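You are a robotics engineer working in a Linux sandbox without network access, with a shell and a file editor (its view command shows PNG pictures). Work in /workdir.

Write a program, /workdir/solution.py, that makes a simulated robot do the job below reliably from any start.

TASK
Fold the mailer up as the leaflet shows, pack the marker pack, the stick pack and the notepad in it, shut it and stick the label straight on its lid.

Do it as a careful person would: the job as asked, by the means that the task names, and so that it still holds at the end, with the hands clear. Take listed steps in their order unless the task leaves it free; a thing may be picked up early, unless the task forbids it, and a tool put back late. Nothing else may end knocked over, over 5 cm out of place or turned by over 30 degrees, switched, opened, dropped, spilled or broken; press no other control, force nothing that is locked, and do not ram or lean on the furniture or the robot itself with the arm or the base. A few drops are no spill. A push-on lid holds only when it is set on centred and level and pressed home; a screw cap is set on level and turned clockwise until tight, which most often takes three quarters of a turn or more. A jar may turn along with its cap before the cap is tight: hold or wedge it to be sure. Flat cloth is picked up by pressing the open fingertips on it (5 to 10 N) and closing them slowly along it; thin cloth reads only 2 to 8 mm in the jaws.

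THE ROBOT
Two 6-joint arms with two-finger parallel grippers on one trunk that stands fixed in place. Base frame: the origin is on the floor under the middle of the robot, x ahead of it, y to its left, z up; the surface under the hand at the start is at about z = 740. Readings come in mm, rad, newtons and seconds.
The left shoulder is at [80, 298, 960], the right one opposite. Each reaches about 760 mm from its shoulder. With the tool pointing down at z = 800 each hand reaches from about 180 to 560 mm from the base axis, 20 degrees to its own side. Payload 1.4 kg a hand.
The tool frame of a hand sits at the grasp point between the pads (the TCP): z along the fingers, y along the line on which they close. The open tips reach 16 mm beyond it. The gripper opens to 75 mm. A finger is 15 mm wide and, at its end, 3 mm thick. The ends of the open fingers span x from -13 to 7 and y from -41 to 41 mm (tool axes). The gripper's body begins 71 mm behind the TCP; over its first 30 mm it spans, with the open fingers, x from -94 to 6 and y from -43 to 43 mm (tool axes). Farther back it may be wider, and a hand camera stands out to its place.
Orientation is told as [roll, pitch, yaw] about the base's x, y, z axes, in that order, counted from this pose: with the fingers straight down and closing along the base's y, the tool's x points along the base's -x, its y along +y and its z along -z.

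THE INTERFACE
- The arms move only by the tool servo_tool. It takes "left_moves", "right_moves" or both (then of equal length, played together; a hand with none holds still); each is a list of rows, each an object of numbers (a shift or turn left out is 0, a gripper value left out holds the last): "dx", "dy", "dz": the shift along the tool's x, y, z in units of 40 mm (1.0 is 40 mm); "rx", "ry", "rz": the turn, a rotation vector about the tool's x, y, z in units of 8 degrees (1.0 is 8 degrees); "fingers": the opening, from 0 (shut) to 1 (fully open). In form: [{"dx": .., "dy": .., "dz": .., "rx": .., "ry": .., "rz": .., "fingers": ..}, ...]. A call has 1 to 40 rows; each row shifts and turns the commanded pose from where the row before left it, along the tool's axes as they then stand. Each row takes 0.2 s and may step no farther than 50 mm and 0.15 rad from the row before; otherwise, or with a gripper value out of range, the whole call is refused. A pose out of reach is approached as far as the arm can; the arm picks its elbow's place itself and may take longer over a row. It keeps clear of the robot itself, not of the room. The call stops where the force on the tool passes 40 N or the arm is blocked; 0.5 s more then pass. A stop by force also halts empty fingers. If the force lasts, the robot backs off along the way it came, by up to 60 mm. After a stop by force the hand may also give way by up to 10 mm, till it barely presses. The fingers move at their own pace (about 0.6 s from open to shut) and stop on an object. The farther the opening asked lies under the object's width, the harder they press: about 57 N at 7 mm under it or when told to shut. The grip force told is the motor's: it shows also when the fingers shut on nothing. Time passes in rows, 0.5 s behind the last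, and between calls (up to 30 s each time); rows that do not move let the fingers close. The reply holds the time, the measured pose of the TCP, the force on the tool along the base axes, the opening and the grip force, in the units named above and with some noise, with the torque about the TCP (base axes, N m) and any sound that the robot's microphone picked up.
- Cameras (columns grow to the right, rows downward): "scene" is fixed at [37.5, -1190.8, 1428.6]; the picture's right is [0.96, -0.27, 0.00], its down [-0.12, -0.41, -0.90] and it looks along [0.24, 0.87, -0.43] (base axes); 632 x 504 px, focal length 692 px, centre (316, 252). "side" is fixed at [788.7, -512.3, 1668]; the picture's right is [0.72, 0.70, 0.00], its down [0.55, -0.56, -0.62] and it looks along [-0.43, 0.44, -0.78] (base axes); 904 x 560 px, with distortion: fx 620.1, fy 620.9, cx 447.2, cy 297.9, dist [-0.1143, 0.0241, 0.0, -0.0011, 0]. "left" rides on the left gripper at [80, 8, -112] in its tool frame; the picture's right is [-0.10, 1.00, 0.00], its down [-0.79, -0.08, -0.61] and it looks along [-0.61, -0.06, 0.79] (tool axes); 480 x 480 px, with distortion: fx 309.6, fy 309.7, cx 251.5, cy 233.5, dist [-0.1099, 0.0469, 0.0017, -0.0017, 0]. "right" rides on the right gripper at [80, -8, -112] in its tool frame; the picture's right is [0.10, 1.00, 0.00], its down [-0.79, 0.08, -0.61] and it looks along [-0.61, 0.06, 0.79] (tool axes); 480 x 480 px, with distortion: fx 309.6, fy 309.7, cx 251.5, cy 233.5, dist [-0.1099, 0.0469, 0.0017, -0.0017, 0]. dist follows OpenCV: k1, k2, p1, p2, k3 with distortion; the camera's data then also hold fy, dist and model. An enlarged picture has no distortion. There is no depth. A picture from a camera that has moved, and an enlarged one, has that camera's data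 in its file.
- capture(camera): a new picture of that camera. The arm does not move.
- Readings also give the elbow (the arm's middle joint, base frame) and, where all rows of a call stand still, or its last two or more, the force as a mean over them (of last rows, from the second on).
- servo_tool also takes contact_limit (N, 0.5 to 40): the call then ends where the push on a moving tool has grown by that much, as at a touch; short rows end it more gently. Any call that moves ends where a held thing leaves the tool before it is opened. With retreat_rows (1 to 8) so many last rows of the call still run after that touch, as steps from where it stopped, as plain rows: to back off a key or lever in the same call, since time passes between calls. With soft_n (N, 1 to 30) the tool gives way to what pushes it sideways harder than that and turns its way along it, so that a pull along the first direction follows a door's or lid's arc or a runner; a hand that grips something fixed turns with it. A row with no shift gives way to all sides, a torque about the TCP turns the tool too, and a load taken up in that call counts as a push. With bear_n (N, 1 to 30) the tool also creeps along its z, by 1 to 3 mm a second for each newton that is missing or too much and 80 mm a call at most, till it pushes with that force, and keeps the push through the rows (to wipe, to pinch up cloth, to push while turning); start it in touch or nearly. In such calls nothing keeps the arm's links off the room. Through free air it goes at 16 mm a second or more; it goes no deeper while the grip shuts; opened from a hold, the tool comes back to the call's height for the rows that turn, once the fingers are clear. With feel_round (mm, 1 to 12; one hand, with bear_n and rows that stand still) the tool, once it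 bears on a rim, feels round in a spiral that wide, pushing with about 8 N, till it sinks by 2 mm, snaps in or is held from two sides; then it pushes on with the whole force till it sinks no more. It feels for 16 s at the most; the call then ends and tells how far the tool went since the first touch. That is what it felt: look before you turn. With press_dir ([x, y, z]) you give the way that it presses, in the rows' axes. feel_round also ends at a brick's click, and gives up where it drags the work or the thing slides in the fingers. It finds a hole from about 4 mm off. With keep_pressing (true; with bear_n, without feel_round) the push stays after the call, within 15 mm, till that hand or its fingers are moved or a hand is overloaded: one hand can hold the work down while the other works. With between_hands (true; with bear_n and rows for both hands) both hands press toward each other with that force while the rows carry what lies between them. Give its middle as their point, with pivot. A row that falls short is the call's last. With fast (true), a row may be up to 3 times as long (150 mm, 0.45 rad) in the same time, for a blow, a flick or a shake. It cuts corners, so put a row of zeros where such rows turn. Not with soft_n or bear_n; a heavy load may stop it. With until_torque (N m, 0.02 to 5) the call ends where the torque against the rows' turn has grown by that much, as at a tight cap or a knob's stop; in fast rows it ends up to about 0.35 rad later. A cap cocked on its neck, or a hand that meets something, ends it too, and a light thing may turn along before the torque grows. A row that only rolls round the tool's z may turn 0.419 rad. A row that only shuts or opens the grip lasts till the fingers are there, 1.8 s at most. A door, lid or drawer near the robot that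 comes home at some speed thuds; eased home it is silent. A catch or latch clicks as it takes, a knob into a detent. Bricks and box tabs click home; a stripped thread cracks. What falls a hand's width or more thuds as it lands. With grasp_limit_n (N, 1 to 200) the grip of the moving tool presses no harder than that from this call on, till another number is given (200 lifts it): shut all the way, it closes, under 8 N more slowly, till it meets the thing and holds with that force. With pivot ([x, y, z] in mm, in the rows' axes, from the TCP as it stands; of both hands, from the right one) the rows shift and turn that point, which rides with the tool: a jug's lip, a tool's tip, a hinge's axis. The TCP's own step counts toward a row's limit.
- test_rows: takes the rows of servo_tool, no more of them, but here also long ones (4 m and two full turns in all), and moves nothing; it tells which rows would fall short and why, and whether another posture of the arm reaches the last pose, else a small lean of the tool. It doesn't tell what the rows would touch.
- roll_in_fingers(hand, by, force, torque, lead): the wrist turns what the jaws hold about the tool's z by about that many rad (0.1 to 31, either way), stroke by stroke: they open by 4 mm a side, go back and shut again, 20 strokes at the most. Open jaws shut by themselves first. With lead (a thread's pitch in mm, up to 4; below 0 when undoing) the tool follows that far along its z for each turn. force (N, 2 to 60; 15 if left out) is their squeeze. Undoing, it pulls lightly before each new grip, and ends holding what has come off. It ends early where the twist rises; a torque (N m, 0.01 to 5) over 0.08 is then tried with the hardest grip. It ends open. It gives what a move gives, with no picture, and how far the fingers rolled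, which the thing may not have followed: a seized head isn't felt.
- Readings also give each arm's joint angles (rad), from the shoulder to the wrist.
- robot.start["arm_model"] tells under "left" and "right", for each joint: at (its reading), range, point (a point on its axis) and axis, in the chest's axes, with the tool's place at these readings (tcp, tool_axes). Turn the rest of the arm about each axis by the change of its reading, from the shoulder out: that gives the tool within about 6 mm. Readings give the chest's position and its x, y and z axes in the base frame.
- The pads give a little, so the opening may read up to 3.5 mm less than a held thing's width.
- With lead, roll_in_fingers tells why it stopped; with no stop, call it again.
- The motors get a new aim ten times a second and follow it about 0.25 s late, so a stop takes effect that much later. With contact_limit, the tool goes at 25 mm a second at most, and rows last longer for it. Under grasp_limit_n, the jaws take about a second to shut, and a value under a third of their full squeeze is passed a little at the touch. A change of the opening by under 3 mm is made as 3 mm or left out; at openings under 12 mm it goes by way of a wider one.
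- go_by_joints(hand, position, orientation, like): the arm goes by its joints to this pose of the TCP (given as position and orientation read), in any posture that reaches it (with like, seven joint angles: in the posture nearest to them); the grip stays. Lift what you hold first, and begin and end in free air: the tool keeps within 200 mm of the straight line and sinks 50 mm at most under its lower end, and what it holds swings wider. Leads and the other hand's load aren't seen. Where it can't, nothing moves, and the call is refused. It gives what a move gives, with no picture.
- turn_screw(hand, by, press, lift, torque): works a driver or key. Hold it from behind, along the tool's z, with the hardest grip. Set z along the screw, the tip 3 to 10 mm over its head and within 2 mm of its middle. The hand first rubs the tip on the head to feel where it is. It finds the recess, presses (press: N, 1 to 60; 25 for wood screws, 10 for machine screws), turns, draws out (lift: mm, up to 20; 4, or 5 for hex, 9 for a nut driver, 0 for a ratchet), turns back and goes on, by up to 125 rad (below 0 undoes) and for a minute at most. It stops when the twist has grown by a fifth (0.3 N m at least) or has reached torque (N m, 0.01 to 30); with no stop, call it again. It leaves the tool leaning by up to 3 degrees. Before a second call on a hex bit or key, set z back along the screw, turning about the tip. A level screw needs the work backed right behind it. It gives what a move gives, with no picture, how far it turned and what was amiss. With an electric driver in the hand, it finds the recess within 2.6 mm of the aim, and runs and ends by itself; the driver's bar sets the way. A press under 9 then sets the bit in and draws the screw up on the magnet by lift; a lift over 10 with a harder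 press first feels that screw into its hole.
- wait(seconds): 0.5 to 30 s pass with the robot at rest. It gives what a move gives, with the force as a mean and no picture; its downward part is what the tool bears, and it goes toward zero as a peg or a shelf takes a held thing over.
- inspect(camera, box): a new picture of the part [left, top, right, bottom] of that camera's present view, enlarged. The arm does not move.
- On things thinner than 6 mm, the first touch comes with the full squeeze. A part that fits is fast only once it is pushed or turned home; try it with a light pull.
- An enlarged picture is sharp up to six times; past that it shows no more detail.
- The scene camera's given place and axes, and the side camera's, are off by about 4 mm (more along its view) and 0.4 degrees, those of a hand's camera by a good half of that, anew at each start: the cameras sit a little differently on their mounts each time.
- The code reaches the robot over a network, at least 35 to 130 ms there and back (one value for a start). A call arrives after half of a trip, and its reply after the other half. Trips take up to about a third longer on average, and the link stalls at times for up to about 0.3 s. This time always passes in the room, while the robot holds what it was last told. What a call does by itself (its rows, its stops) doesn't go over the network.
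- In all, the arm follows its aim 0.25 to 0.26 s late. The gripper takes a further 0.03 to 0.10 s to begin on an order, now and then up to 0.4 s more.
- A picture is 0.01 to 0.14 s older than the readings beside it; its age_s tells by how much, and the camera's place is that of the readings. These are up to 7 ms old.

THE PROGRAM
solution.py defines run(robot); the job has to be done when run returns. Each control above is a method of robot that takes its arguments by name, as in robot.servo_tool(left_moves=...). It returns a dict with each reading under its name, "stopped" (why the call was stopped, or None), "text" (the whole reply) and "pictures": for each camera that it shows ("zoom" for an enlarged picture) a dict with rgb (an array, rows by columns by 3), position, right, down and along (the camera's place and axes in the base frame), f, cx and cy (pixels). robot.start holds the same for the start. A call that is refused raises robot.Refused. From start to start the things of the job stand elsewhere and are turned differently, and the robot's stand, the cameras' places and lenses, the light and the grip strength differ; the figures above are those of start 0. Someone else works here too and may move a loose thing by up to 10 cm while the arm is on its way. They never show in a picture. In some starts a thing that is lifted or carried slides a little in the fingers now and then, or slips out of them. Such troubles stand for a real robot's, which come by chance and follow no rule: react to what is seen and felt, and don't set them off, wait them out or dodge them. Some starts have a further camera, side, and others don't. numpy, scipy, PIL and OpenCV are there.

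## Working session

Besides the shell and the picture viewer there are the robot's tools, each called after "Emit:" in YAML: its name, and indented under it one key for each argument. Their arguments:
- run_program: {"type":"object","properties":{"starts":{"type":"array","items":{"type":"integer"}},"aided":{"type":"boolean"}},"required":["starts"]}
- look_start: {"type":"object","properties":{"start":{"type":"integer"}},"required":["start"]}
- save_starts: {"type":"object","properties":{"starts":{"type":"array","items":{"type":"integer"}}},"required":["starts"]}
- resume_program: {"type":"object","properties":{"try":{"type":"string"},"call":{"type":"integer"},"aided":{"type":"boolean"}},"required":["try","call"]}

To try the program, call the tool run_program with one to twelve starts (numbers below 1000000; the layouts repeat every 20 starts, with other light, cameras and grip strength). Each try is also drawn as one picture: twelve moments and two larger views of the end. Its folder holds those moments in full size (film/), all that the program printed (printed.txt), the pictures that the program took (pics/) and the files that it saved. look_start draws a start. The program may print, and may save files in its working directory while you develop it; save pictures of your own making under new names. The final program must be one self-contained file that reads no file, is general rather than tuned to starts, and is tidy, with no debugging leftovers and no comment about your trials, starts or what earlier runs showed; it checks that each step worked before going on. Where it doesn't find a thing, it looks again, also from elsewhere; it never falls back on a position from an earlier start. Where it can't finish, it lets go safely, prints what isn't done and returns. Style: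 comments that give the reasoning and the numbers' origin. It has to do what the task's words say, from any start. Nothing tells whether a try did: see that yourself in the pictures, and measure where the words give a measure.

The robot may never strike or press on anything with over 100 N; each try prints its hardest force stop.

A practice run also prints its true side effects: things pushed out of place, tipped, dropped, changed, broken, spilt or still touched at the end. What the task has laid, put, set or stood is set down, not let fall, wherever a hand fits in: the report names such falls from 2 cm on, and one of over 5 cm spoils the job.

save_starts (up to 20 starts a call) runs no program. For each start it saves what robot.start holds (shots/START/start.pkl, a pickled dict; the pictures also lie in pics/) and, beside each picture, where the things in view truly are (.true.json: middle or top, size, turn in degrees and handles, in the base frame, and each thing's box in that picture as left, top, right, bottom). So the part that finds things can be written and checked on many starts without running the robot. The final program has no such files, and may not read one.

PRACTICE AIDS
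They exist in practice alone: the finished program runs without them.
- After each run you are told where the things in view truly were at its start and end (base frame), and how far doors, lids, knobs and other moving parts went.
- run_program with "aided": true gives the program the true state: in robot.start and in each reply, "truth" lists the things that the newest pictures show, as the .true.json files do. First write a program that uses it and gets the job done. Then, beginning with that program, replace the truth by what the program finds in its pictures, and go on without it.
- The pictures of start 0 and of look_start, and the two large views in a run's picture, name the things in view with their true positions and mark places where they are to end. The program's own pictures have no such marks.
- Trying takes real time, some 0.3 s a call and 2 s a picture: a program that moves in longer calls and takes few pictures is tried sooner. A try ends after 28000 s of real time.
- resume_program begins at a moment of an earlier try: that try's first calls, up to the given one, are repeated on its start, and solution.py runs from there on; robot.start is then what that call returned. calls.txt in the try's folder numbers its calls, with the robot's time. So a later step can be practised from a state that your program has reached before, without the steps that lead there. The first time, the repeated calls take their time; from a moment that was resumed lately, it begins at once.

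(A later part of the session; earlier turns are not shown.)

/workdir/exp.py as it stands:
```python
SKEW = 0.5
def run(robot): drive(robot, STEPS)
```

```bash
cd /workdir && cmp solution.py real_126.py && echo same && for s in 200 201 202 203 204 205 206 207 208 209 210 211; do echo "== $s: $(cat runs/126_start$s/printed.txt | tr '\n' '|')"; done; ls runs/126_start203 runs/126_start203/film; grep -n -iE "stop|force" runs/126_start203/calls.txt | head -20; head -5 runs/126_start203/calls.txt | cut -c1-200
```

```text
same
== 200: The label is 3 mm from its place and 0 degrees askew.|The mailer is folded, packed, shut and labelled.|
== 201: The label is 3 mm from its place and 0 degrees askew.|The mailer is folded, packed, shut and labelled.|
== 202: The label is 1 mm from its place and 0 degrees askew.|The mailer is folded, packed, shut and labelled.|
== 203: Broke off: could not get at the marker pack|Broke off: could not get at the marker pack|The label is 2 mm from its place and 1 degrees askew.|The mailer is folded, packed, shut and labelled.|
== 204: The label is 6 mm from its place and 0 degrees askew.|The mailer is folded, packed, shut and labelled.|
== 205: The label is 3 mm from its place and 0 degrees askew.|The mailer is folded, packed, shut and labelled.|
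== 206: The label is 2 mm from its place and 1 degrees askew.|The mailer is folded, packed, shut and labelled.|
== 207: The label is 1 mm from its place and 0 degrees askew.|The mailer is folded, packed, shut and labelled.|
== 208: The label is 4 mm from its place and 0 degrees askew.|The mailer is folded, packed, shut and labelled.|
== 209: The label is 3 mm from its place and 0 degrees askew.|The mailer is folded, packed, shut and labelled.|
== 210: The label is 2 mm from its place and 0 degrees askew.|The mailer is folded, packed, shut and labelled.|
== 211: The label is 1 mm from its place and 2 degrees askew.|The mailer is folded, packed, shut and labelled.|
runs/126_start203:
calls.txt
film
film.png
pics
printed.txt
solution.py

runs/126_start203/film:
00_0s.png
01_44s.png
02_122s.png
03_206s.png
04_326s.png
05_522s.png
06_819s.png
07_1015s.png
08_1252s.png
09_1566s.png
10_2136s.png
11_2384s.png
1 3.6 s servo_tool
2 5.3 s servo_tool
3 5.4 s capture
4 5.5 s capture
5 5.7 s capture
```

View /workdir/runs/126_start203/film.png

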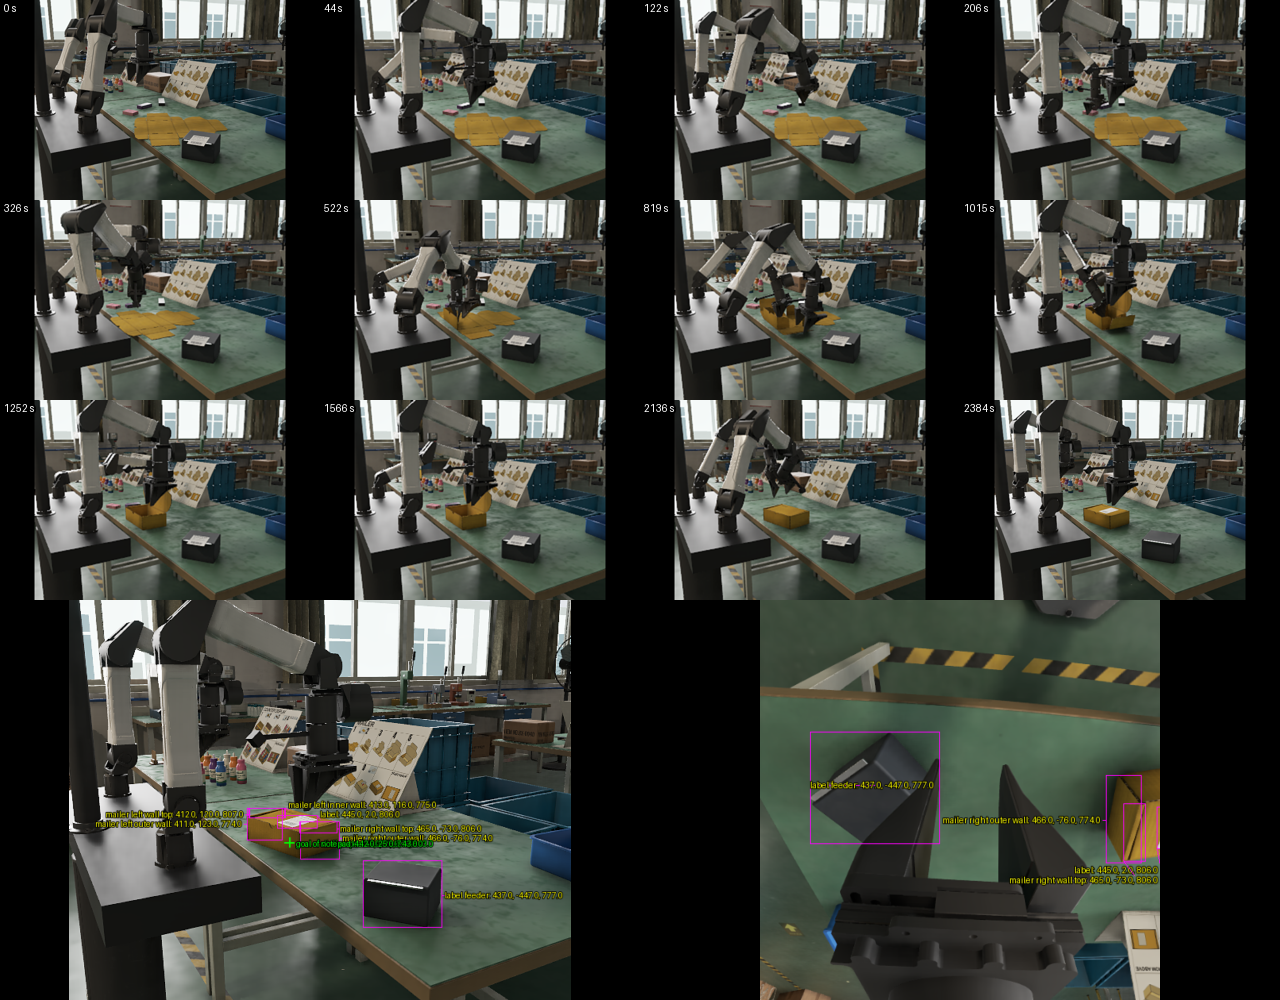

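```bash
cd /workdir && cat src/g_pack.py src/k_main.py
```

```text
# ------------------------------------------------------------------ the packs

# Each pack's place in the tray: y of its middle, height of its foot, and the tool's lean away from
# the lid. The notepad lies on the other two and ends 20 mm under the lid.
STOWAGE = {'marker pack': (32, 3, 19), 'stick pack': (-21, 3, 3), 'notepad': (2, 24, 13)}
GRIP_DEPTH = 12         # of the fingertips under a pack's top
ROOM_INSIDE = 88        # from the tray's middle to where the lid's wings come down


class HemmedIn(Unfinished):
    """A pack can be neither gripped nor nudged."""


class Packer(Mover):
    def grips(self, side, thing):
        """Aims that take a pack across its width, as far as the hand has room for them. The jaws open as
        wide as they can with their tips 8 mm from the neighbours."""
        tips = lambda gap: np.array([thing.at(x, y * gap / 2) for x in (-12, 0, 12) for y in (-1, 1)])
        gaps = [gap for gap in np.linspace(75, thing.size[1] + 16, 4)
                if all(own.flat_gap(tips(gap)).min() > 8 for own in self.room.things.values())]
        grips = [Aim(thing.at(0, 0, thing.size[2] - GRIP_DEPTH), thing.axes @ turn(Z, yaw) @ turn(Y, pitch) @ DOWN, gap)
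                 for gap in gaps[:1] for pitch in (0, 20, -20, 35, -35) for yaw in (0, 180)]
        return [grip for grip in grips if self.room.clearance(side, [grip, grip.but(70 * Z)], [self.box], floor=5) > 5]

    def best_carry(self, side, name, places):
        """The grip and the place to let go with the most room, or None where no grip has any.
        places(thing, grip) gives the choices for the latter."""
        room, thing = self.room, self.room.things[name]
        with room.without(name):
            plans = [[grip, place, place.but(90 * Z)] for grip in self.grips(side, thing)
                     for place in places(thing, grip)]
            plan, gap = room.best(side, plans, [self.box], enough=20) if plans else (None, -np.inf)
        return plan[:2] if gap > -8 else None     # the spheres are some 8 mm bigger than the hand

    def shift_for(self, side, thing):
        """The shortest shift over free table after which the jaws can get at a pack, even if it goes
        20 mm less far or 10 mm farther; None if there is none."""
        free = np.min([self.free_map(), self.apart_from(pose_of(self.box)[None]), self.room.green], axis=0)
        inward, now = unit(vec(400 - thing.x, -330 * SIGN[side] - thing.y, 0)), on_map(free, thing.rim).min()
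        slid = lambda shift: thing.moved(dict(x=shift[0], y=shift[1]))
        for far, angle in itertools.product((50, 80, 110, 140), sorted(range(-180, 180, 20), key=abs)):
            way = turn(Z, angle) @ inward
            if (all(on_map(free, thing.rim + own * way).min() >= min(15, now - 5 + own / 5)
                    for own in range(10, far + 11, 10))
                    and all(self.grips(side, slid(own * way)) for own in (far - 20, far + 10))):
                return far * way
        return None

    def nudge(self, side, name):
        """Slides a pack that the jaws cannot get at, with the fingertips on its top."""
        room, thing = self.room, self.room.things[name]
        with room.without(name):
            top, shift = thing.at(0, 0, thing.size[2]), self.shift_for(side, thing)
            if shift is None:
                raise HemmedIn(f'the {name} is hemmed in')
            (_, start, end), _ = self.fingertip(side, [[top + 50 * Z, top, top + shift]], push=-5 * Z,
                                                leans=(20, 38, 52))
        self.reach(side, start.but(35 * Z))
        floor = self.rig.touch(side, start.but(15 * Z), 28)
        if floor and floor.at[2] < top[2] + 15:
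            self.rig.go(side, floor.but(push=-5 * Z), end.but(floor.at - start.at, push=-5 * Z + 2 * unit(shift)),
                        step=15)
            room.things[name] = thing.moved(dict(x=shift[0], y=shift[1]))
        self.rig.go(side, self.rig.arms[side].here().but(40 * Z, gap=0), step=15)

    def apart_from(self, poses):
        """How far each cell is from the mailer at any of these poses."""
        mask = np.ones(MAP.shape[:2], np.uint8)
        for pose in poses:
            for hull in Mailer(*pose, self.box.folds).hulls():
                cv2.fillConvexPoly(mask, cv2.convexHull(np.int32((hull[:, 1::-1] - MAP[0, 0, 1::-1]) / CELL + 0.5)), 0)
        return CELL * ndimage.distance_transform_edt(mask)

    def over_pack(self, side, name, places):
        """Brings the hand over a pack, till that is seen to lie where the hand is about to go. Gives the
        grip and the place."""
        for _ in range(7):
            thing, plan = self.room.things[name], self.best_carry(side, name, places)
            if not plan:
                try:
                    self.nudge(side, name)
                finally:        # one that seems hemmed in may have been moved, or seen wrongly
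                    self.eyes.find_pack(name, side)
                continue
            self.reach(side, plan[0].but(70 * Z))
            seen = self.eyes.find_pack(name, side, from_here=True)
            along, across, _ = thing.local(seen.at(0, 0))
            if plan[0].rot[2, 2] > -0.99 and abs(along) < 45:       # a leaning hand sees the pack's far end in glare
                along, self.room.things[name] = 0, Block(*thing.at(0, across)[:2], seen.yaw, thing.size)
            if np.hypot(along, across) < 25 and abs(wrap(2 * (seen.yaw - thing.yaw))) < 30:
                plan = self.best_carry(side, name, places)
                if plan:
                    return plan
        raise Unfinished(f'could not get at the {name}')

    def hand_for(self, name):
        return 'left' if self.room.things[name].y > -60 else 'right'

    def carry(self, name, places, wary):
        """Takes a pack and sets it down at one of the places. Tells whether it got there. If wary, it gives
        up on a pack that is seen to lie off centre in the jaws: it was moved at the last moment, or has slid."""
        rig, room = self.rig, self.room
        side = self.hand_for(name)
        arm, (grip, place) = rig.arms[side], self.over_pack(side, name, places)
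        self.reach(side, grip.but(35 * Z))
        thing = room.things.pop(name)
        length, width, height = thing.size
        # Far from the blank the hand's height is known to 10 mm only, so the tips feel for the table.
        floor = rig.touch(side, grip.but(4 * Z), 24)
        if floor and floor.at[2] > TABLE + height - 4:      # a finger stands on a pack
            rig.go(side, grip.but(70 * Z), step=20)
            room.things[name] = thing
            return False
        taken = (floor or grip.but(-12 * Z)).but((height - GRIP_DEPTH - 2) * Z)
        rig.go(side, taken, step=10)
        rig.go(side, taken.but(gap=-10), grasp_limit_n=12)       # light cartons: no harder than this
        rig.wait(1)
        still_held = lambda: abs(arm.gap - width) < 6
        lattice = [thing.at(x, y, height / 2) for x in np.linspace(-1, 1, 7) * (length / 2 - 8)
                   for y in (10 - width / 2, width / 2 - 10)]
        arm.load = np.c_[(lattice - grip.tcp) @ grip.rot, np.full(14, 14)]
        shut = lambda aim, rise=0: aim.but(rise * Z, gap=-10)
        corners, along = (thing.hulls()[0] - grip.tcp) @ grip.rot, thing.axes[:, 0] @ grip.rot
        leeway = min(27, ROOM_INSIDE - length / 2)
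        centred = lambda: not wary or abs(self.eyes.off_centre(side, name, corners, along)) < leeway

        def bring(aim):
            """Tells whether the pack stands there; where the hand is stopped 2 cm too high, it rises again."""
            above = shut(aim, 90 if aim.box else 35)
            if not (room.travel(side, above, carrying=True, step=25) and still_held() and (not aim.box or centred())):
                return False
            if rig.go(side, shut(aim, 16), step=15, carrying=True):
                rig.touch(side, shut(aim, 10), 20, 5)
            if arm.here().at[2] > aim.at[2] + 20 and still_held():
                rig.go(side, above, step=15, carrying=True)
                return False
            return True

        gripped = still_held() and centred()
        arrived = gripped and rig.go(side, shut(taken, 35), step=15, carrying=True) and still_held() and bring(place)
        if gripped and not arrived and still_held():
            bring(taken)
        arm.load, room.things[name], aim = arm.load[:0], thing, arm.aim.but(gap=min(75, max(arm.gap, width) + 7))
        rig.go(side, aim, grasp_limit_n=200)
        rig.go(side, aim.but(-80 * aim.rot[:, 2]), step=20)
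        return arrived

    def set_aside(self, name, apart):
        """Sets a pack down on free table, if it lies where the map `apart` is below 0."""
        room = self.room
        for failed in range(3):
            thing = room.things[name]
            if on_map(apart, thing.rim).min() >= 0:
                return
            with room.without(name):
                free = np.min([apart - 12, self.free_map() - 35, room.green - 10], axis=0)
            spots = [Block(x, y, yaw, thing.size) for x in range(230, 600, 20) for y in range(150, 620, 20)
                     for yaw in range(0, 180, 30)]
            spot = min(spots, key=lambda own: 10 * max(0, -on_map(free, own.rim).min())
                       + np.hypot(own.x - 380, own.y - 400) / 2
                       + np.hypot(own.x - thing.x, own.y - thing.y) / 4 + abs(wrap(2 * (own.yaw - thing.yaw))) / 6)

            def places(thing, grip):
                return [Aim(spot.at(*thing.local(grip.at)), spot.axes @ turn(Z, yaw) @ thing.axes.T @ grip.rot,
                            grip.gap) for yaw in (0, 180)]

            if self.carry(name, places, wary=not failed):
                room.things[name] = spot
            self.eyes.find_pack(name, self.hand_for(name))

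    def lay_out(self):
        """Brings the blank to where it is folded, its lid pointing away from the robot. The packs are to
        keep off its way there, and farther off that place; it has to make do with those that cannot be moved."""
        with self.room.without(*PACKS):
            goal = self.place_for(tray_paths, most=120)
            poses = np.vstack([pose_of(self.box), self.route(goal)])
        way = poses[np.linalg.norm((poses - poses[0]) * (1, 1, 3), axis=1) > 10]
        for name in sorted(PACKS, key=lambda name: self.room.things[name].x):
            with contextlib.suppress(HemmedIn):
                self.set_aside(name, np.minimum(self.apart_from(np.vstack([way, poses[-1]])) - 15,
                                                self.apart_from(poses[-1:]) - 55))
        self.look()
        self.drag_to(self.place_for(tray_paths, most=120))

    def clear_around(self, name):
        """Sets the neighbours of a pack aside, if it can be neither gripped nor nudged."""
        room, side, thing = self.room, self.hand_for(name), self.room.things[name]
        with room.without(name):
            if self.grips(side, thing) or self.shift_for(side, thing) is not None:
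                return
            others = [other for other in PACKS if other in room.things]
        apart = np.minimum(self.apart_from(pose_of(self.box)[None]) - 55, thing.flat_gap(MAP) - 130)
        for other in others:
            with contextlib.suppress(HemmedIn):
                self.set_aside(other, apart)

    def pack(self, name):
        y, z, lean = STOWAGE[name]

        def places(thing, grip):
            box, (_, width, height) = self.box, thing.size
            return [Aim(box.at(0, y, z + height - GRIP_DEPTH + abs(sin(lean)) * width / 2),
                        box.axes @ turn(X, lean) @ turn(Z, yaw) @ thing.axes.T @ grip.rot,
                        width + 7, box=box) for yaw in (0, 180)]

        def attempt(failed):
            self.clear_around(name)
            carried = self.carry(name, places, wary=failed < 2)        # glare can mislead that check again and again
            self.look()
            if self.eyes.in_tray(name, z):
                del self.room.things[name]
            elif not self.eyes.seek_pack(name, 'left'):
                if not carried:
                    raise Unfinished(f'the {name} is out of sight')
                del self.room.things[name]      # it was let go in the tray and lies nowhere else

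        self.achieve(f'pack the {name}', lambda: name not in self.room.things, attempt)


# -------------------------------------------------------------- the whole job

def job(*team):
    """The steps in the leaflet's order. Each of them can be taken up again from where it broke off."""
    folder, packer, closer, shutter, labeller = (kind(*team) for kind in (Folder, Packer, Closer, Shutter, Labeller))
    step = functools.partial
    return {
        'find the things': team[2].survey,
        'lay the blank out': packer.lay_out,
        'raise the front wall': folder.front_wall,
        **{f'turn the {side} front ear in': step(folder.front_ear, sign) for sign, side in HAND.items()},
        **{f'turn the {side} back ear in': step(folder.back_ear, sign) for sign, side in HAND.items()},
        **{f'lift the {side} side flap': step(folder.side_flap, sign) for sign, side in HAND.items()},
        'raise the back wall and roll the side walls in': folder.walls,
        **{f'pack the {name}': step(packer.pack, name) for name in PACKS},
        **{f'fold the {side} wing': step(closer.wing, sign) for sign, side in HAND.items()},
        'shut the lid': lambda: shutter.tuck_in(labeller.needs(shutter.best_place)),
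        'lay the label on the lid': labeller.stick,
        'press the label down': labeller.smooth,
        'check the mailer': labeller.check}


def see_through(step, worker, tries=3):
    """Where a step breaks off, the hands let go, the mailer is measured anew, and the step is taken up again."""
    for failed in range(tries):
        try:
            if failed and worker.box:
                worker.look({name: angle for name, angle in worker.box.folds.items() if angle % 90})
            step()
            return True
        except Exception as why:        # whatever it is, the hands have to let go safely
            print('Broke off:', why)
            with contextlib.suppress(worker.rig.robot.Refused):
                worker.stand_clear()
    return False


def run(robot):
    rig = Rig(robot)
    room = Room(rig)
    team = rig, room, Eyes(rig, room)
    worker, steps = Worker(*team), job(*team)
    left = list(itertools.dropwhile(lambda name: see_through(steps[name], worker), steps))
    worker.stand_clear()
    print('Not done: ' + '; '.join(left) if left else 'The mailer is folded, packed, shut and labelled.')
```

```bash
cd /workdir && ls runs/126_start203/pics | wc -l && ls runs/126_start203/pics | grep -v json | head -150 | tr '\n' ' '; cat vis.py | head -60; cat mkx.sh lg.sh; grep -n "SKEW" -r exp.py src/dev.py; grep -n "_off_centre" -A12 src/dev.py
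```

```text
472
000_left.png 000_right.png 000_scene.png 000_side.png 004_scene.png 005_right.png 006_left.png 007_side.png 011_zoom.png 012_zoom.png 016_left.png 020_left.png 023_left.png 028_left.png 032_left.png 036_left.png 039_left.png 043_left.png 047_left.png 050_left.png 054_left.png 060_right.png 064_right.png 067_right.png 071_right.png 075_right.png 079_right.png 082_right.png 086_right.png 090_right.png 094_right.png 097_right.png 1009_left.png 1012_left.png 1024_left.png 1027_right.png 1028_zoom.png 1029_zoom.png 1034_left.png 103_left.png 1045_left.png 1046_zoom.png 1047_zoom.png 1060_left.png 1061_zoom.png 1062_zoom.png 106_left.png 1076_left.png 1077_zoom.png 1078_zoom.png 1089_right.png 1090_zoom.png 1091_zoom.png 1103_right.png 1104_zoom.png 1105_zoom.png 110_left.png 1120_left.png 1123_right.png 1124_zoom.png 1125_zoom.png 1136_left.png 1139_right.png 113_left.png 1140_zoom.png 1141_zoom.png 1152_right.png 1153_zoom.png 1154_zoom.png 116_left.png 1172_left.png 1175_right.png 1176_zoom.png 1177_zoom.png 1184_right.png 1185_zoom.png 1186_zoom.png 1211_left.png 1214_right.png 1215_zoom.png 1216_zoom.png 121_right.png 1220_right.png 1223_right.png 1226_right.png 1242_left.png 1243_zoom.png 1244_zoom.png 1248_left.png 124_right.png 1251_left.png 1271_left.png 1274_right.png 1275_zoom.png 1276_zoom.png 1280_right.png 1283_right.png 1286_left.png 1289_right.png 128_right.png 1290_zoom.png 1291_zoom.png 1295_right.png 1298_right.png 1319_left.png 131_right.png 1322_right.png 1323_zoom.png 1324_zoom.png 1328_right.png 1331_right.png 1335_left.png 1338_right.png 1339_zoom.png 1340_zoom.png 134_right.png 140_left.png 153_left.png 162_left.png 165_left.png 179_left.png 197_left.png 200_left.png 203_right.png 204_zoom.png 205_zoom.png 219_left.png 222_right.png 223_zoom.png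 224_zoom.png 237_left.png 241_right.png 242_zoom.png 243_zoom.png 270_left.png 271_zoom.png 272_zoom.png 284_left.png 289_right.png 290_zoom.png 291_zoom.png 310_left.png 313_right.png 314_zoom.png 315_zoom.png 336_left.png 339_right.png 340_zoom.png 341_zoom.png 366_left.png import glob,types
OFFLINE=True
for f in sorted(glob.glob('/workdir/src/[a-c]_*.py'))+['/workdir/src/d_eye.py','/workdir/src/d_find.py']+sorted(glob.glob('/workdir/src/[e-k]_*.py'))+['/workdir/src/dev.py']: exec(compile(open(f).read(),f,'exec'))
def bgr(v,size=480):
    im=v.rgb[:,:,::-1].copy(); im[v.hidden>0,0]=np.minimum(255,im[v.hidden>0,0].astype(int)+60)
    k=size/im.shape[1]; return cv2.resize(im,None,fx=k,fy=k,interpolation=cv2.INTER_AREA if k<1 else cv2.INTER_CUBIC),k
def dots(im,k,pix,col,r=14):
    for p in pix: cv2.circle(im,tuple(int(x*16) for x in (p+.5)*k-.5),r,col,-1,cv2.LINE_AA,4)
def draw(v,thing=None,reach=3,size=480,text=''):
    im,k=bgr(v,size)
    if thing is not None:
        s=Solid(thing); i,l,w,f=v.match(s,reach)[:4]; pix=v.project(s.place(i,l))
        dots(im,k,pix[np.isnan(f)],(0,0,255)); dots(im,k,pix[abs(f)<1.5],(255,255,255)); dots(im,k,pix[abs(f)>=1.5],(255,0,255))
    out=np.zeros((size,size,3),np.uint8); out[:min(size,im.shape[0])]=im[:size]; cv2.putText(out,text,(3,14),0,.5,(0,255,255),1); return out
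def sheet(ims,cols,name='v/a.png'):
    ims=ims+[ims[0]*0]*(-len(ims)%cols); cv2.imwrite('/workdir/'+name,np.vstack([np.hstack(ims[i:i+cols]) for i in range(0,len(ims),cols)]))
def runs(n): return sorted([d.split('/')[-1] for d in glob.glob(f'/workdir/runs/{n:03d}_*')],key=lambda d:int(d.split('start')[1]))
#!/bin/bash
cd /workdir; ./mk.sh src/[a-c]_*.py src/d_eye.py src/d_find.py $(ls src/[e-k]_*.py) src/dev.py ${1:-exp.py}
#!/bin/bash
# lg.sh RUN START [from-regex] [to-regex]; collapses repeats. env W width, T lines
cd /workdir; d=runs/$(printf %03d $((10#$1)))_start$2
python3 - "$d" "${3:-.}" "${4:-NEVER}" <<'P' | cut -c1-${W:-170} | head -${T:-45}
import sys,re
L=open(sys.argv[1]+'/log.txt').read().split('\n'); on=False; seen={}
for l in L:
    on=on or re.search(sys.argv[2],l)
    if not on or l.startswith("  .") and not __import__("os").environ.get("V"): continue
    if l.startswith('=='): seen={}
    if l.startswith('  #') and ('SHORT' in l or 'STOP' in l or not VERB if (VERB:=bool(__import__('os').environ.get('V'))) or 1 else 0):
        k=re.sub(r'[-\d.]+','',l)[:24]; seen[k]=seen.get(k,0)+1
        if seen[k]>2 and not VERB: continue
    print(l.replace('the arm ','').replace('; the commanded pose is no','').replace('stopped in ','').replace('<attempt<achieve',''))
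    if re.search(sys.argv[3],l): break
P
exp.py:1:SKEW = 0.5
src/dev.py:142:    return true if up or name not in SKEWED or SKEWED.pop(name) else 0
src/dev.py:144:SKEWED, DONE, _over_pack = {}, set(), Packer.over_pack
src/dev.py:147:    if globals().get('SKEW') and min(s.room.tabs.values()) and name not in DONE:
src/dev.py:149:        if rng.random() < SKEW:
src/dev.py:152:            if new: SKEWED[name] = rng.random() < 0.4; log(f' SKEW {name} {d:.0f}'); return new
136:def _off_centre(s, side, name, corners, along):
137-    est = Eyes.off_centre(s, side, name, corners, along); v = REC[-1]; here = s.rig.arms[side].here(); t = s.rig.robot.things[name]
138-    true = (vec(*t['centre']) - here.tcp - here.rot @ corners.mean(0)) @ (here.rot @ along)
139-    up = here.at[2] > TABLE + 40
140-    v.tag = 'held'; v.held = dict(name=name, corners=corners, along=along, tcp=here.tcp, rot=here.rot, true=true, up=up, tilt=t['tilt'])
141-    log(f" #{s.rig.robot.n} HELD {name} {'up' if up else 'down'} true {true:.0f} tilt {t['tilt']} est {est}")
142-    return true if up or name not in SKEWED or SKEWED.pop(name) else 0
143:DevEyes.off_centre = _off_centre
144-SKEWED, DONE, _over_pack = {}, set(), Packer.over_pack
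145-def _skewed(s, side, name, places):
146-    plan = _over_pack(s, side, name, places)
147-    if globals().get('SKEW') and min(s.room.tabs.values()) and name not in DONE:
148-        DONE.add(name); rng = np.random.default_rng(int(abs(s.box.x * 1000)) + len(name)); thing = s.room.things[name]
149-        if rng.random() < SKEW:
150-            d = rng.choice((-1, 1)) * rng.uniform(21, thing.size[0] / 2 - 12)
151-            s.room.things[name] = Block(*thing.at(d, 0)[:2], thing.yaw, thing.size); new = s.best_carry(side, name, places)
152-            if new: SKEWED[name] = rng.random() < 0.4; log(f' SKEW {name} {d:.0f}'); return new
153-            s.room.things[name] = thing
154-    return plan
155-Packer.over_pack = _skewed
```

```bash
cd /workdir && cat src/d_eye.py | sed -n 1,400p
```

```text
# ---------------------------------------------------------------- the cameras

LENS_RAY = unit(vec(-0.37, 0, 0.97))     # in tool axes: the middle of what the fingers leave free
SIDES = 10                               # no outline has more corners


def looks_like(kind, rgb):
    """Tests of colour, on red and blue against green as shares of the brightness, and on the
    brightness against that of the table. The limits lie between the values measured in pictures."""
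    red, green, blue = rgb[:3]
    red, blue, light = (red - green) / (red + green + blue + 30), (blue - green) / (red + green + blue + 30), rgb[3]
    if kind == 'card':
        return np.minimum(red, 0) - blue > 0.115
    if kind == 'table':
        return np.maximum(red, blue) < -0.025
    if kind == 'notepad':
        return (red > 0.05) & (blue > -0.02) & (red > blue + 0.045)
    if kind == 'stick pack':
        return (red > 0.01) & (blue > 0.035) & (blue > red - 0.035)
    grey = (np.maximum(red, blue) > -0.03) & (abs(red) < 0.06) & (abs(blue) < 0.06)
    if kind == 'marker pack':       # black, or white with glare; as paper is white too, that counts for less
        return grey * np.where(light < 1.25, 1, 0.65).astype(np.float32)
    return grey & (light > 1.25 if kind == 'label' else light < 1.1)


def camera_pose(picture):
    axes = np.column_stack([picture[name] for name in ('right', 'down', 'along')])
    return vec(*picture['position']), Rotation.from_matrix(axes).as_matrix()


def view_aim(target, heading, slope, distance, roll=0.0, gap=0.0):
    """An aim from which a hand's camera looks at a point: along a heading, so many degrees down."""
    level = vec(cos(heading), sin(heading), 0)
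    rot = tool_axes(np.cross(Z, level), leaning(level, 90 - slope - 21)) @ turn(LENS_RAY, roll)
    return Aim(target - distance * rot @ LENS_RAY - rot @ (vec(80, 0, -112) - 16 * Z), rot, gap)


@functools.cache
def rim(outline):
    """For a convex outline: points every 5 mm on it with their outward normals, and its sides as
    rows (normal x, normal y, distance)."""
    corners = np.array(outline, float)
    points, normals, sides = [], [], []
    for a, b in zip(corners, np.roll(corners, -1, 0)):
        normal = unit(vec(b[1] - a[1], a[0] - b[0]))
        normal *= np.sign(normal @ (a - corners.mean(0)))
        count = int(np.linalg.norm(b - a) / 5)
        points += [a + (b - a) * (i + 0.5) / count for i in range(count)]
        normals += [normal] * count
        sides.append([*normal, normal @ a])
    flat = lambda rows: np.c_[np.reshape(rows, (-1, 2)), np.zeros(len(rows))]
    return flat(points), flat(normals), np.array(sides + sides[:1] * (SIDES - len(sides)))


class Solid:
    """A thing as convex slabs, for casting rays at it."""

    def __init__(self, thing):
        self.slabs = thing.slabs()
        self.rots, self.shifts = (np.array([slab[i] for slab in self.slabs]) for i in (0, 1))
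        self.halves = vec(*[slab[3] / 2 for slab in self.slabs])

    def place(self, index, local):
        return np.einsum('nij,nj->ni', self.rots[index], local) + self.shifts[index]

    def hits(self, eye, points):
        """For each ray from the eye through a point and each slab: how far behind the point the ray
        enters the slab, in mm; inf where it misses."""
        sides = np.array([rim(slab[2])[2] for slab in self.slabs])
        faces = np.tile([[0, 0, 1.0], [0, 0, -1]], (len(sides), 1, 1))
        normals = np.concatenate([sides * (1, 1, 0), faces], 1) @ self.rots.transpose(0, 2, 1)
        room = np.c_[sides[..., 2], self.halves, self.halves] + np.einsum('spk,sk->sp', normals, self.shifts - eye)
        depth = np.linalg.norm(points - eye, axis=1)
        rate = np.tensordot(((points - eye) / depth[:, None]).astype(np.float32), normals.astype(np.float32),
                            (1, 2)) + 1e-9
        reach = room.astype(np.float32) / rate
        enter, leave = np.where(rate < 0, reach, 0).max(2), np.where(rate > 0, reach, np.inf).min(2)
        return np.where(enter < leave, enter - depth[:, None], np.inf)

    def edges(self, eye):
        """Points on the rims of the faces that look toward the eye, as (slab, place in the slab,
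        way out of the face across the ray, whether no part of the thing lies beyond)."""
        rims = [rim(slab[2]) for slab in self.slabs]
        index = np.concatenate([np.full(len(points), i) for i, (points, _, _) in enumerate(rims)])
        local, normal = (np.vstack([own[i] for own in rims]) for i in (0, 1))
        facing = np.sign(np.einsum('sk,sk->s', eye - self.shifts, self.rots[:, :, 2]))
        local = local + np.outer((facing * self.halves)[index], Z)
        points, normal = self.place(index, local), np.einsum('nij,nj->ni', self.rots[index], normal)
        rays = (points - eye) / np.linalg.norm(points - eye, axis=1)[:, None]
        way = np.cross(np.cross(normal, self.rots[index, :, 2]), rays)
        slant = np.linalg.norm(way, axis=1)
        way *= (np.sign((way * normal).sum(1)) / np.maximum(slant, 1e-6))[:, None]
        own = index[:, None] == np.arange(len(self.slabs))
        inside, beyond = (np.where(own, np.inf, self.hits(eye, points + step * way)).min(1) for step in (-1, 3))
        keep = (inside > -1) & (beyond > 8) & (slant > 0.3)
        return index[keep], local[keep], way[keep], np.isinf(beyond[keep])


class Camera:
    def __init__(self, picture, arm):
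        self.first, self.arm, self.seat = picture, arm, camera_pose(picture)
        self.error = np.zeros(6)        # how it sits on its mount: shift and turn in its own axes
        self.gains = np.ones(3, np.float32)        # what takes the colour cast out of its pictures
        if arm:
            (position, axes), (tcp, rot) = self.seat, arm.reading
            self.seat = rot.T @ (position - tcp), rot.T @ axes


class View:
    """One picture, and where its camera truly stood: for a hand's camera, at the joint angles q."""

    posed = None, None      # the errors that the pose was last reckoned for, and that pose

    def __init__(self, camera, picture, q, spheres):
        self.camera, self.rgb, self.q = camera, picture['rgb'], q
        self.lens = picture['f'], picture.get('fy', picture['f']), picture['cx'], picture['cy']
        self.distortion = picture.get('dist')
        self.play = np.zeros(6)         # how far the joints, or a fixed camera, were off for this picture alone
        self.errors = [camera.error, self.play] + ([camera.arm.error] if camera.arm else [])
        self.hidden, self.maps = self.cover(spheres), {}

    def pose(self):
        state = np.concatenate(self.errors).tobytes()
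        if state != self.posed[0]:
            camera, (position, axes), error = self.camera, self.camera.seat, self.camera.error + self.play
            if camera.arm:
                tcp, rot = camera.arm.chain.off_by(camera.arm.error).pose(self.q + self.play)
                position, axes, error = tcp + rot @ position, rot @ axes, camera.error
            self.posed = state, (position + axes @ error[:3], axes @ turn(error[3:]))
        return self.posed[1]

    def project(self, points):
        eye, axes = self.pose()
        x, y, z = np.moveaxis((points - eye) @ axes, -1, 0)
        x, y = (np.clip(value / np.maximum(z, 1e-3), -1.2, 1.2) for value in (x, y))
        if self.distortion is not None:
            k1, k2, p1, p2, k3 = self.distortion
            r = x * x + y * y
            gain = 1 + r * (k1 + r * (k2 + r * k3))
            x, y = x * gain + 2 * p1 * x * y + p2 * (r + 2 * x * x), y * gain + p1 * (r + 2 * y * y) + 2 * p2 * x * y
        return np.stack([self.lens[0] * x + self.lens[2], self.lens[1] * y + self.lens[3]], -1).astype(np.float32)

    def mask(self, test):
        """The pixels whose rays, as rows of unit vectors in the base frame, pass a test; tried at every fourth."""
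        (fx, fy, cx, cy), (height, width) = self.lens, self.rgb.shape[:2]
        pixels = np.float32(np.dstack(np.meshgrid(np.arange(1.5, width, 4), np.arange(1.5, height, 4))))
        rays = cv2.undistortPoints(pixels.reshape(-1, 1, 2), vec((fx, 0, cx), (0, fy, cy), (0, 0, 1)),
                                   vec(*self.distortion) if self.distortion is not None else None)[:, 0]
        rays = np.float32(np.c_[rays, np.ones(len(rays))] @ self.pose()[1].T)
        passed = np.uint8(test(rays / np.linalg.norm(rays, axis=1)[:, None])).reshape(pixels.shape[:2])
        return cv2.resize(passed, (width, height), interpolation=cv2.INTER_NEAREST)

    def cover(self, spheres):
        """The part of the picture that these spheres may fill."""
        centres = spheres[:, :3] - self.pose()[0]
        far = np.linalg.norm(centres, axis=1)
        radii = np.minimum(spheres[:, 3] + 3 + far / 100, 0.9 * far)
        return self.mask(lambda rays: (rays @ np.float32(centres.T) > np.sqrt(far ** 2 - radii ** 2)).any(1))

    def confine(self, cells):
        """Hides all that is not seen against these cells of the map."""
        eye = self.pose()[0]
        spots = lambda rays: eye + rays * (TABLE - eye[2]) / np.minimum(rays[:, 2:], -0.01)
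        self.hidden |= self.mask(lambda rays: ~on_map(cells, spots(rays)))
        return self

    def layers(self):
        """Red, green, blue, and the brightness as a multiple of the table's."""
        rgb = self.rgb * self.camera.gains
        light = rgb.sum(2)
        green = looks_like('table', [*np.moveaxis(rgb, 2, 0), light]) & (self.hidden == 0)
        return np.dstack([rgb, light / (np.percentile(light[green], 65) if green.sum() > 3000 else 330)])

    def free(self, pixels):
        return cv2.remap(self.hidden, pixels, None, cv2.INTER_NEAREST, borderValue=1) == 0

    def colours(self, points):
        """The layers at a 2-D array of points, and whether nothing of the robot is before them."""
        pixels = self.project(points)
        layers = cv2.remap(self.layers, pixels, None, cv2.INTER_LINEAR, borderMode=cv2.BORDER_REPLICATE)
        return np.moveaxis(layers, 2, 0), self.free(pixels)

    def votes(self, kind, points):
        """1 for the points that have the colour of this kind, -1 for the others, 0 for unseen ones."""
        rgb, free = self.colours(points)
        return free * (np.float32(2) * looks_like(kind, rgb) - 1)

    def overlap(self, kind, hulls):
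        """How much more of this kind than of others the hulls of these sets of points cover, in pixels of
        a picture of half the size and without distortion."""
        (eye, axes), (fx, fy, cx, cy) = self.pose(), self.lens
        if kind not in self.maps:
            v, u = np.mgrid[:len(self.rgb):2, :self.rgb.shape[1]:2]
            rays = np.stack([(u - cx) / fx, (v - cy) / fy, np.ones(u.shape)], -1) @ axes.T
            self.maps[kind] = self.votes(kind, eye + rays)
        mask = np.zeros(self.maps[kind].shape, np.uint8)
        for points in hulls:
            ahead = (points - eye) @ axes
            pixels = ahead[:, :2] / np.maximum(ahead[:, 2:], 20) * (fx, fy) + (cx, cy)
            cv2.fillConvexPoly(mask, cv2.convexHull(np.int32(pixels * 8)), 1, shift=4)
        return self.maps[kind][mask > 0].sum()

    def match(self, solid, reach, inner=False):
        """Looks across each edge of the mailer, so many mm each way, for the nearest step from card
        to something else; with `inner` also, where card lies behind card, for a step in brightness.
        Gives the edge points in sight and the steps' offsets (nan: none)."""
        eye, _ = self.pose()
        index, local, way, clear = solid.edges(eye)
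        points = solid.place(index, local)
        seen = (clear | inner) & self.free(self.project(points[None]))[0] if len(points) else clear
        index, local, way, points, clear = (part[seen] for part in (index, local, way, points, clear))
        if not len(points):
            return index, local, way, np.zeros(0)
        pixel = np.linalg.norm(points - eye, axis=1).mean() / self.lens[0]
        step = max(pixel, 0.5, reach / 25)
        offsets = step * np.arange(-int(reach / step) - 5, int(reach / step) + 6)
        (red, green, blue, _), free = self.colours(points[:, None] + offsets[:, None] * way[:, None])
        yellow, light = np.minimum(red, green) - blue, red + green + blue + 30
        card, clear = yellow / light, clear[:, None]
        drop = np.where(clear, yellow[:, :-2] - yellow[:, 2:], abs(light[:, :-2] - light[:, 2:]))
        before, peak, after = drop[:, 2:-4], drop[:, 3:-3], drop[:, 4:-2]
        strong = np.where(clear, (peak > 0.2 * yellow[:, 1:-7]) & (card[:, 1:-7] > 0.13) & (card[:, 8:] < 0.1),
                          peak > 0.13 * light[:, 4:-4])
        good = (peak >= before) & (peak > after) & strong & free[:, :-8] & free[:, 8:]
        places = offsets[4:-4] + step * (after - before) / np.maximum(2 * (2 * peak - before - after), 1e-6)
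        best = np.where(good, abs(places), np.inf).argmin(1)[:, None]
        found = np.where(good.any(1), np.take_along_axis(places, best, 1)[:, 0], np.nan)
        return index, local, way, found


def fit(thing, loose, views, errors, reaches, inner=False):
    """Moves a thing till its edges lie on those in the views. loose: name -> how far that value may
    be off. errors: (array, spreads) of camera and arm errors that are adjusted, in place, as well.
    Each round looks for edges within one of the reaches."""
    change = np.zeros(len(loose))
    arrays = [change] + [array for array, _ in errors]
    starts = np.cumsum([0] + [len(array) for array in arrays])
    spread = np.concatenate([list(loose.values())] + [own for _, own in errors])
    solid_at = lambda values: Solid(thing.moved(dict(zip(loose, values))))
    for reach in reaches:
        solid, nudged = solid_at(change), [solid_at(change + 0.01 * e) for e in np.eye(len(loose))]
        rows, offsets = [np.zeros((0, len(spread)))], [np.zeros(0)]
        for view in views:
            index, local, way, found = view.match(solid, reach, inner)
            index, local, way, found = (part[~np.isnan(found)] for part in (index, local, way, found))
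            points, (eye, axes) = solid.place(index, local), view.pose()
            own = np.zeros((len(points), len(spread)))
            for column, other in enumerate(nudged):
                own[:, column] = ((other.place(index, local) - points) * way).sum(1) / 0.01
            for array, start in zip(arrays[1:], starts[1:]):
                if any(array is mine for mine in view.errors):
                    for i in range(len(array)):
                        array[i] += 1e-4
                        eye2, axes2 = view.pose()
                        array[i] -= 1e-4
                        own[:, start + i] = (((points - eye2) @ axes2 @ axes.T + eye - points) * way).sum(1) / 1e-4
            rows.append(own)
            offsets.append(found)
        rows, offsets, now = np.vstack(rows) * spread, np.concatenate(offsets), np.concatenate(arrays) / spread
        step, scale = np.zeros(len(spread)), max(reach / 4, 0.7)
        for _ in range(6):      # neighbouring points share their errors, so each counts as if off by 2 scales
            weighed = rows.T / (4 * scale ** 2 * (1 + ((offsets - rows @ step) / scale) ** 2))
            step = np.linalg.solve(weighed @ rows + np.eye(len(spread)), weighed @ offsets - now)
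        for array, start in zip(arrays, starts):
            array += (step * spread)[start:start + len(array)]
    return thing.moved(dict(zip(loose, change)))
```

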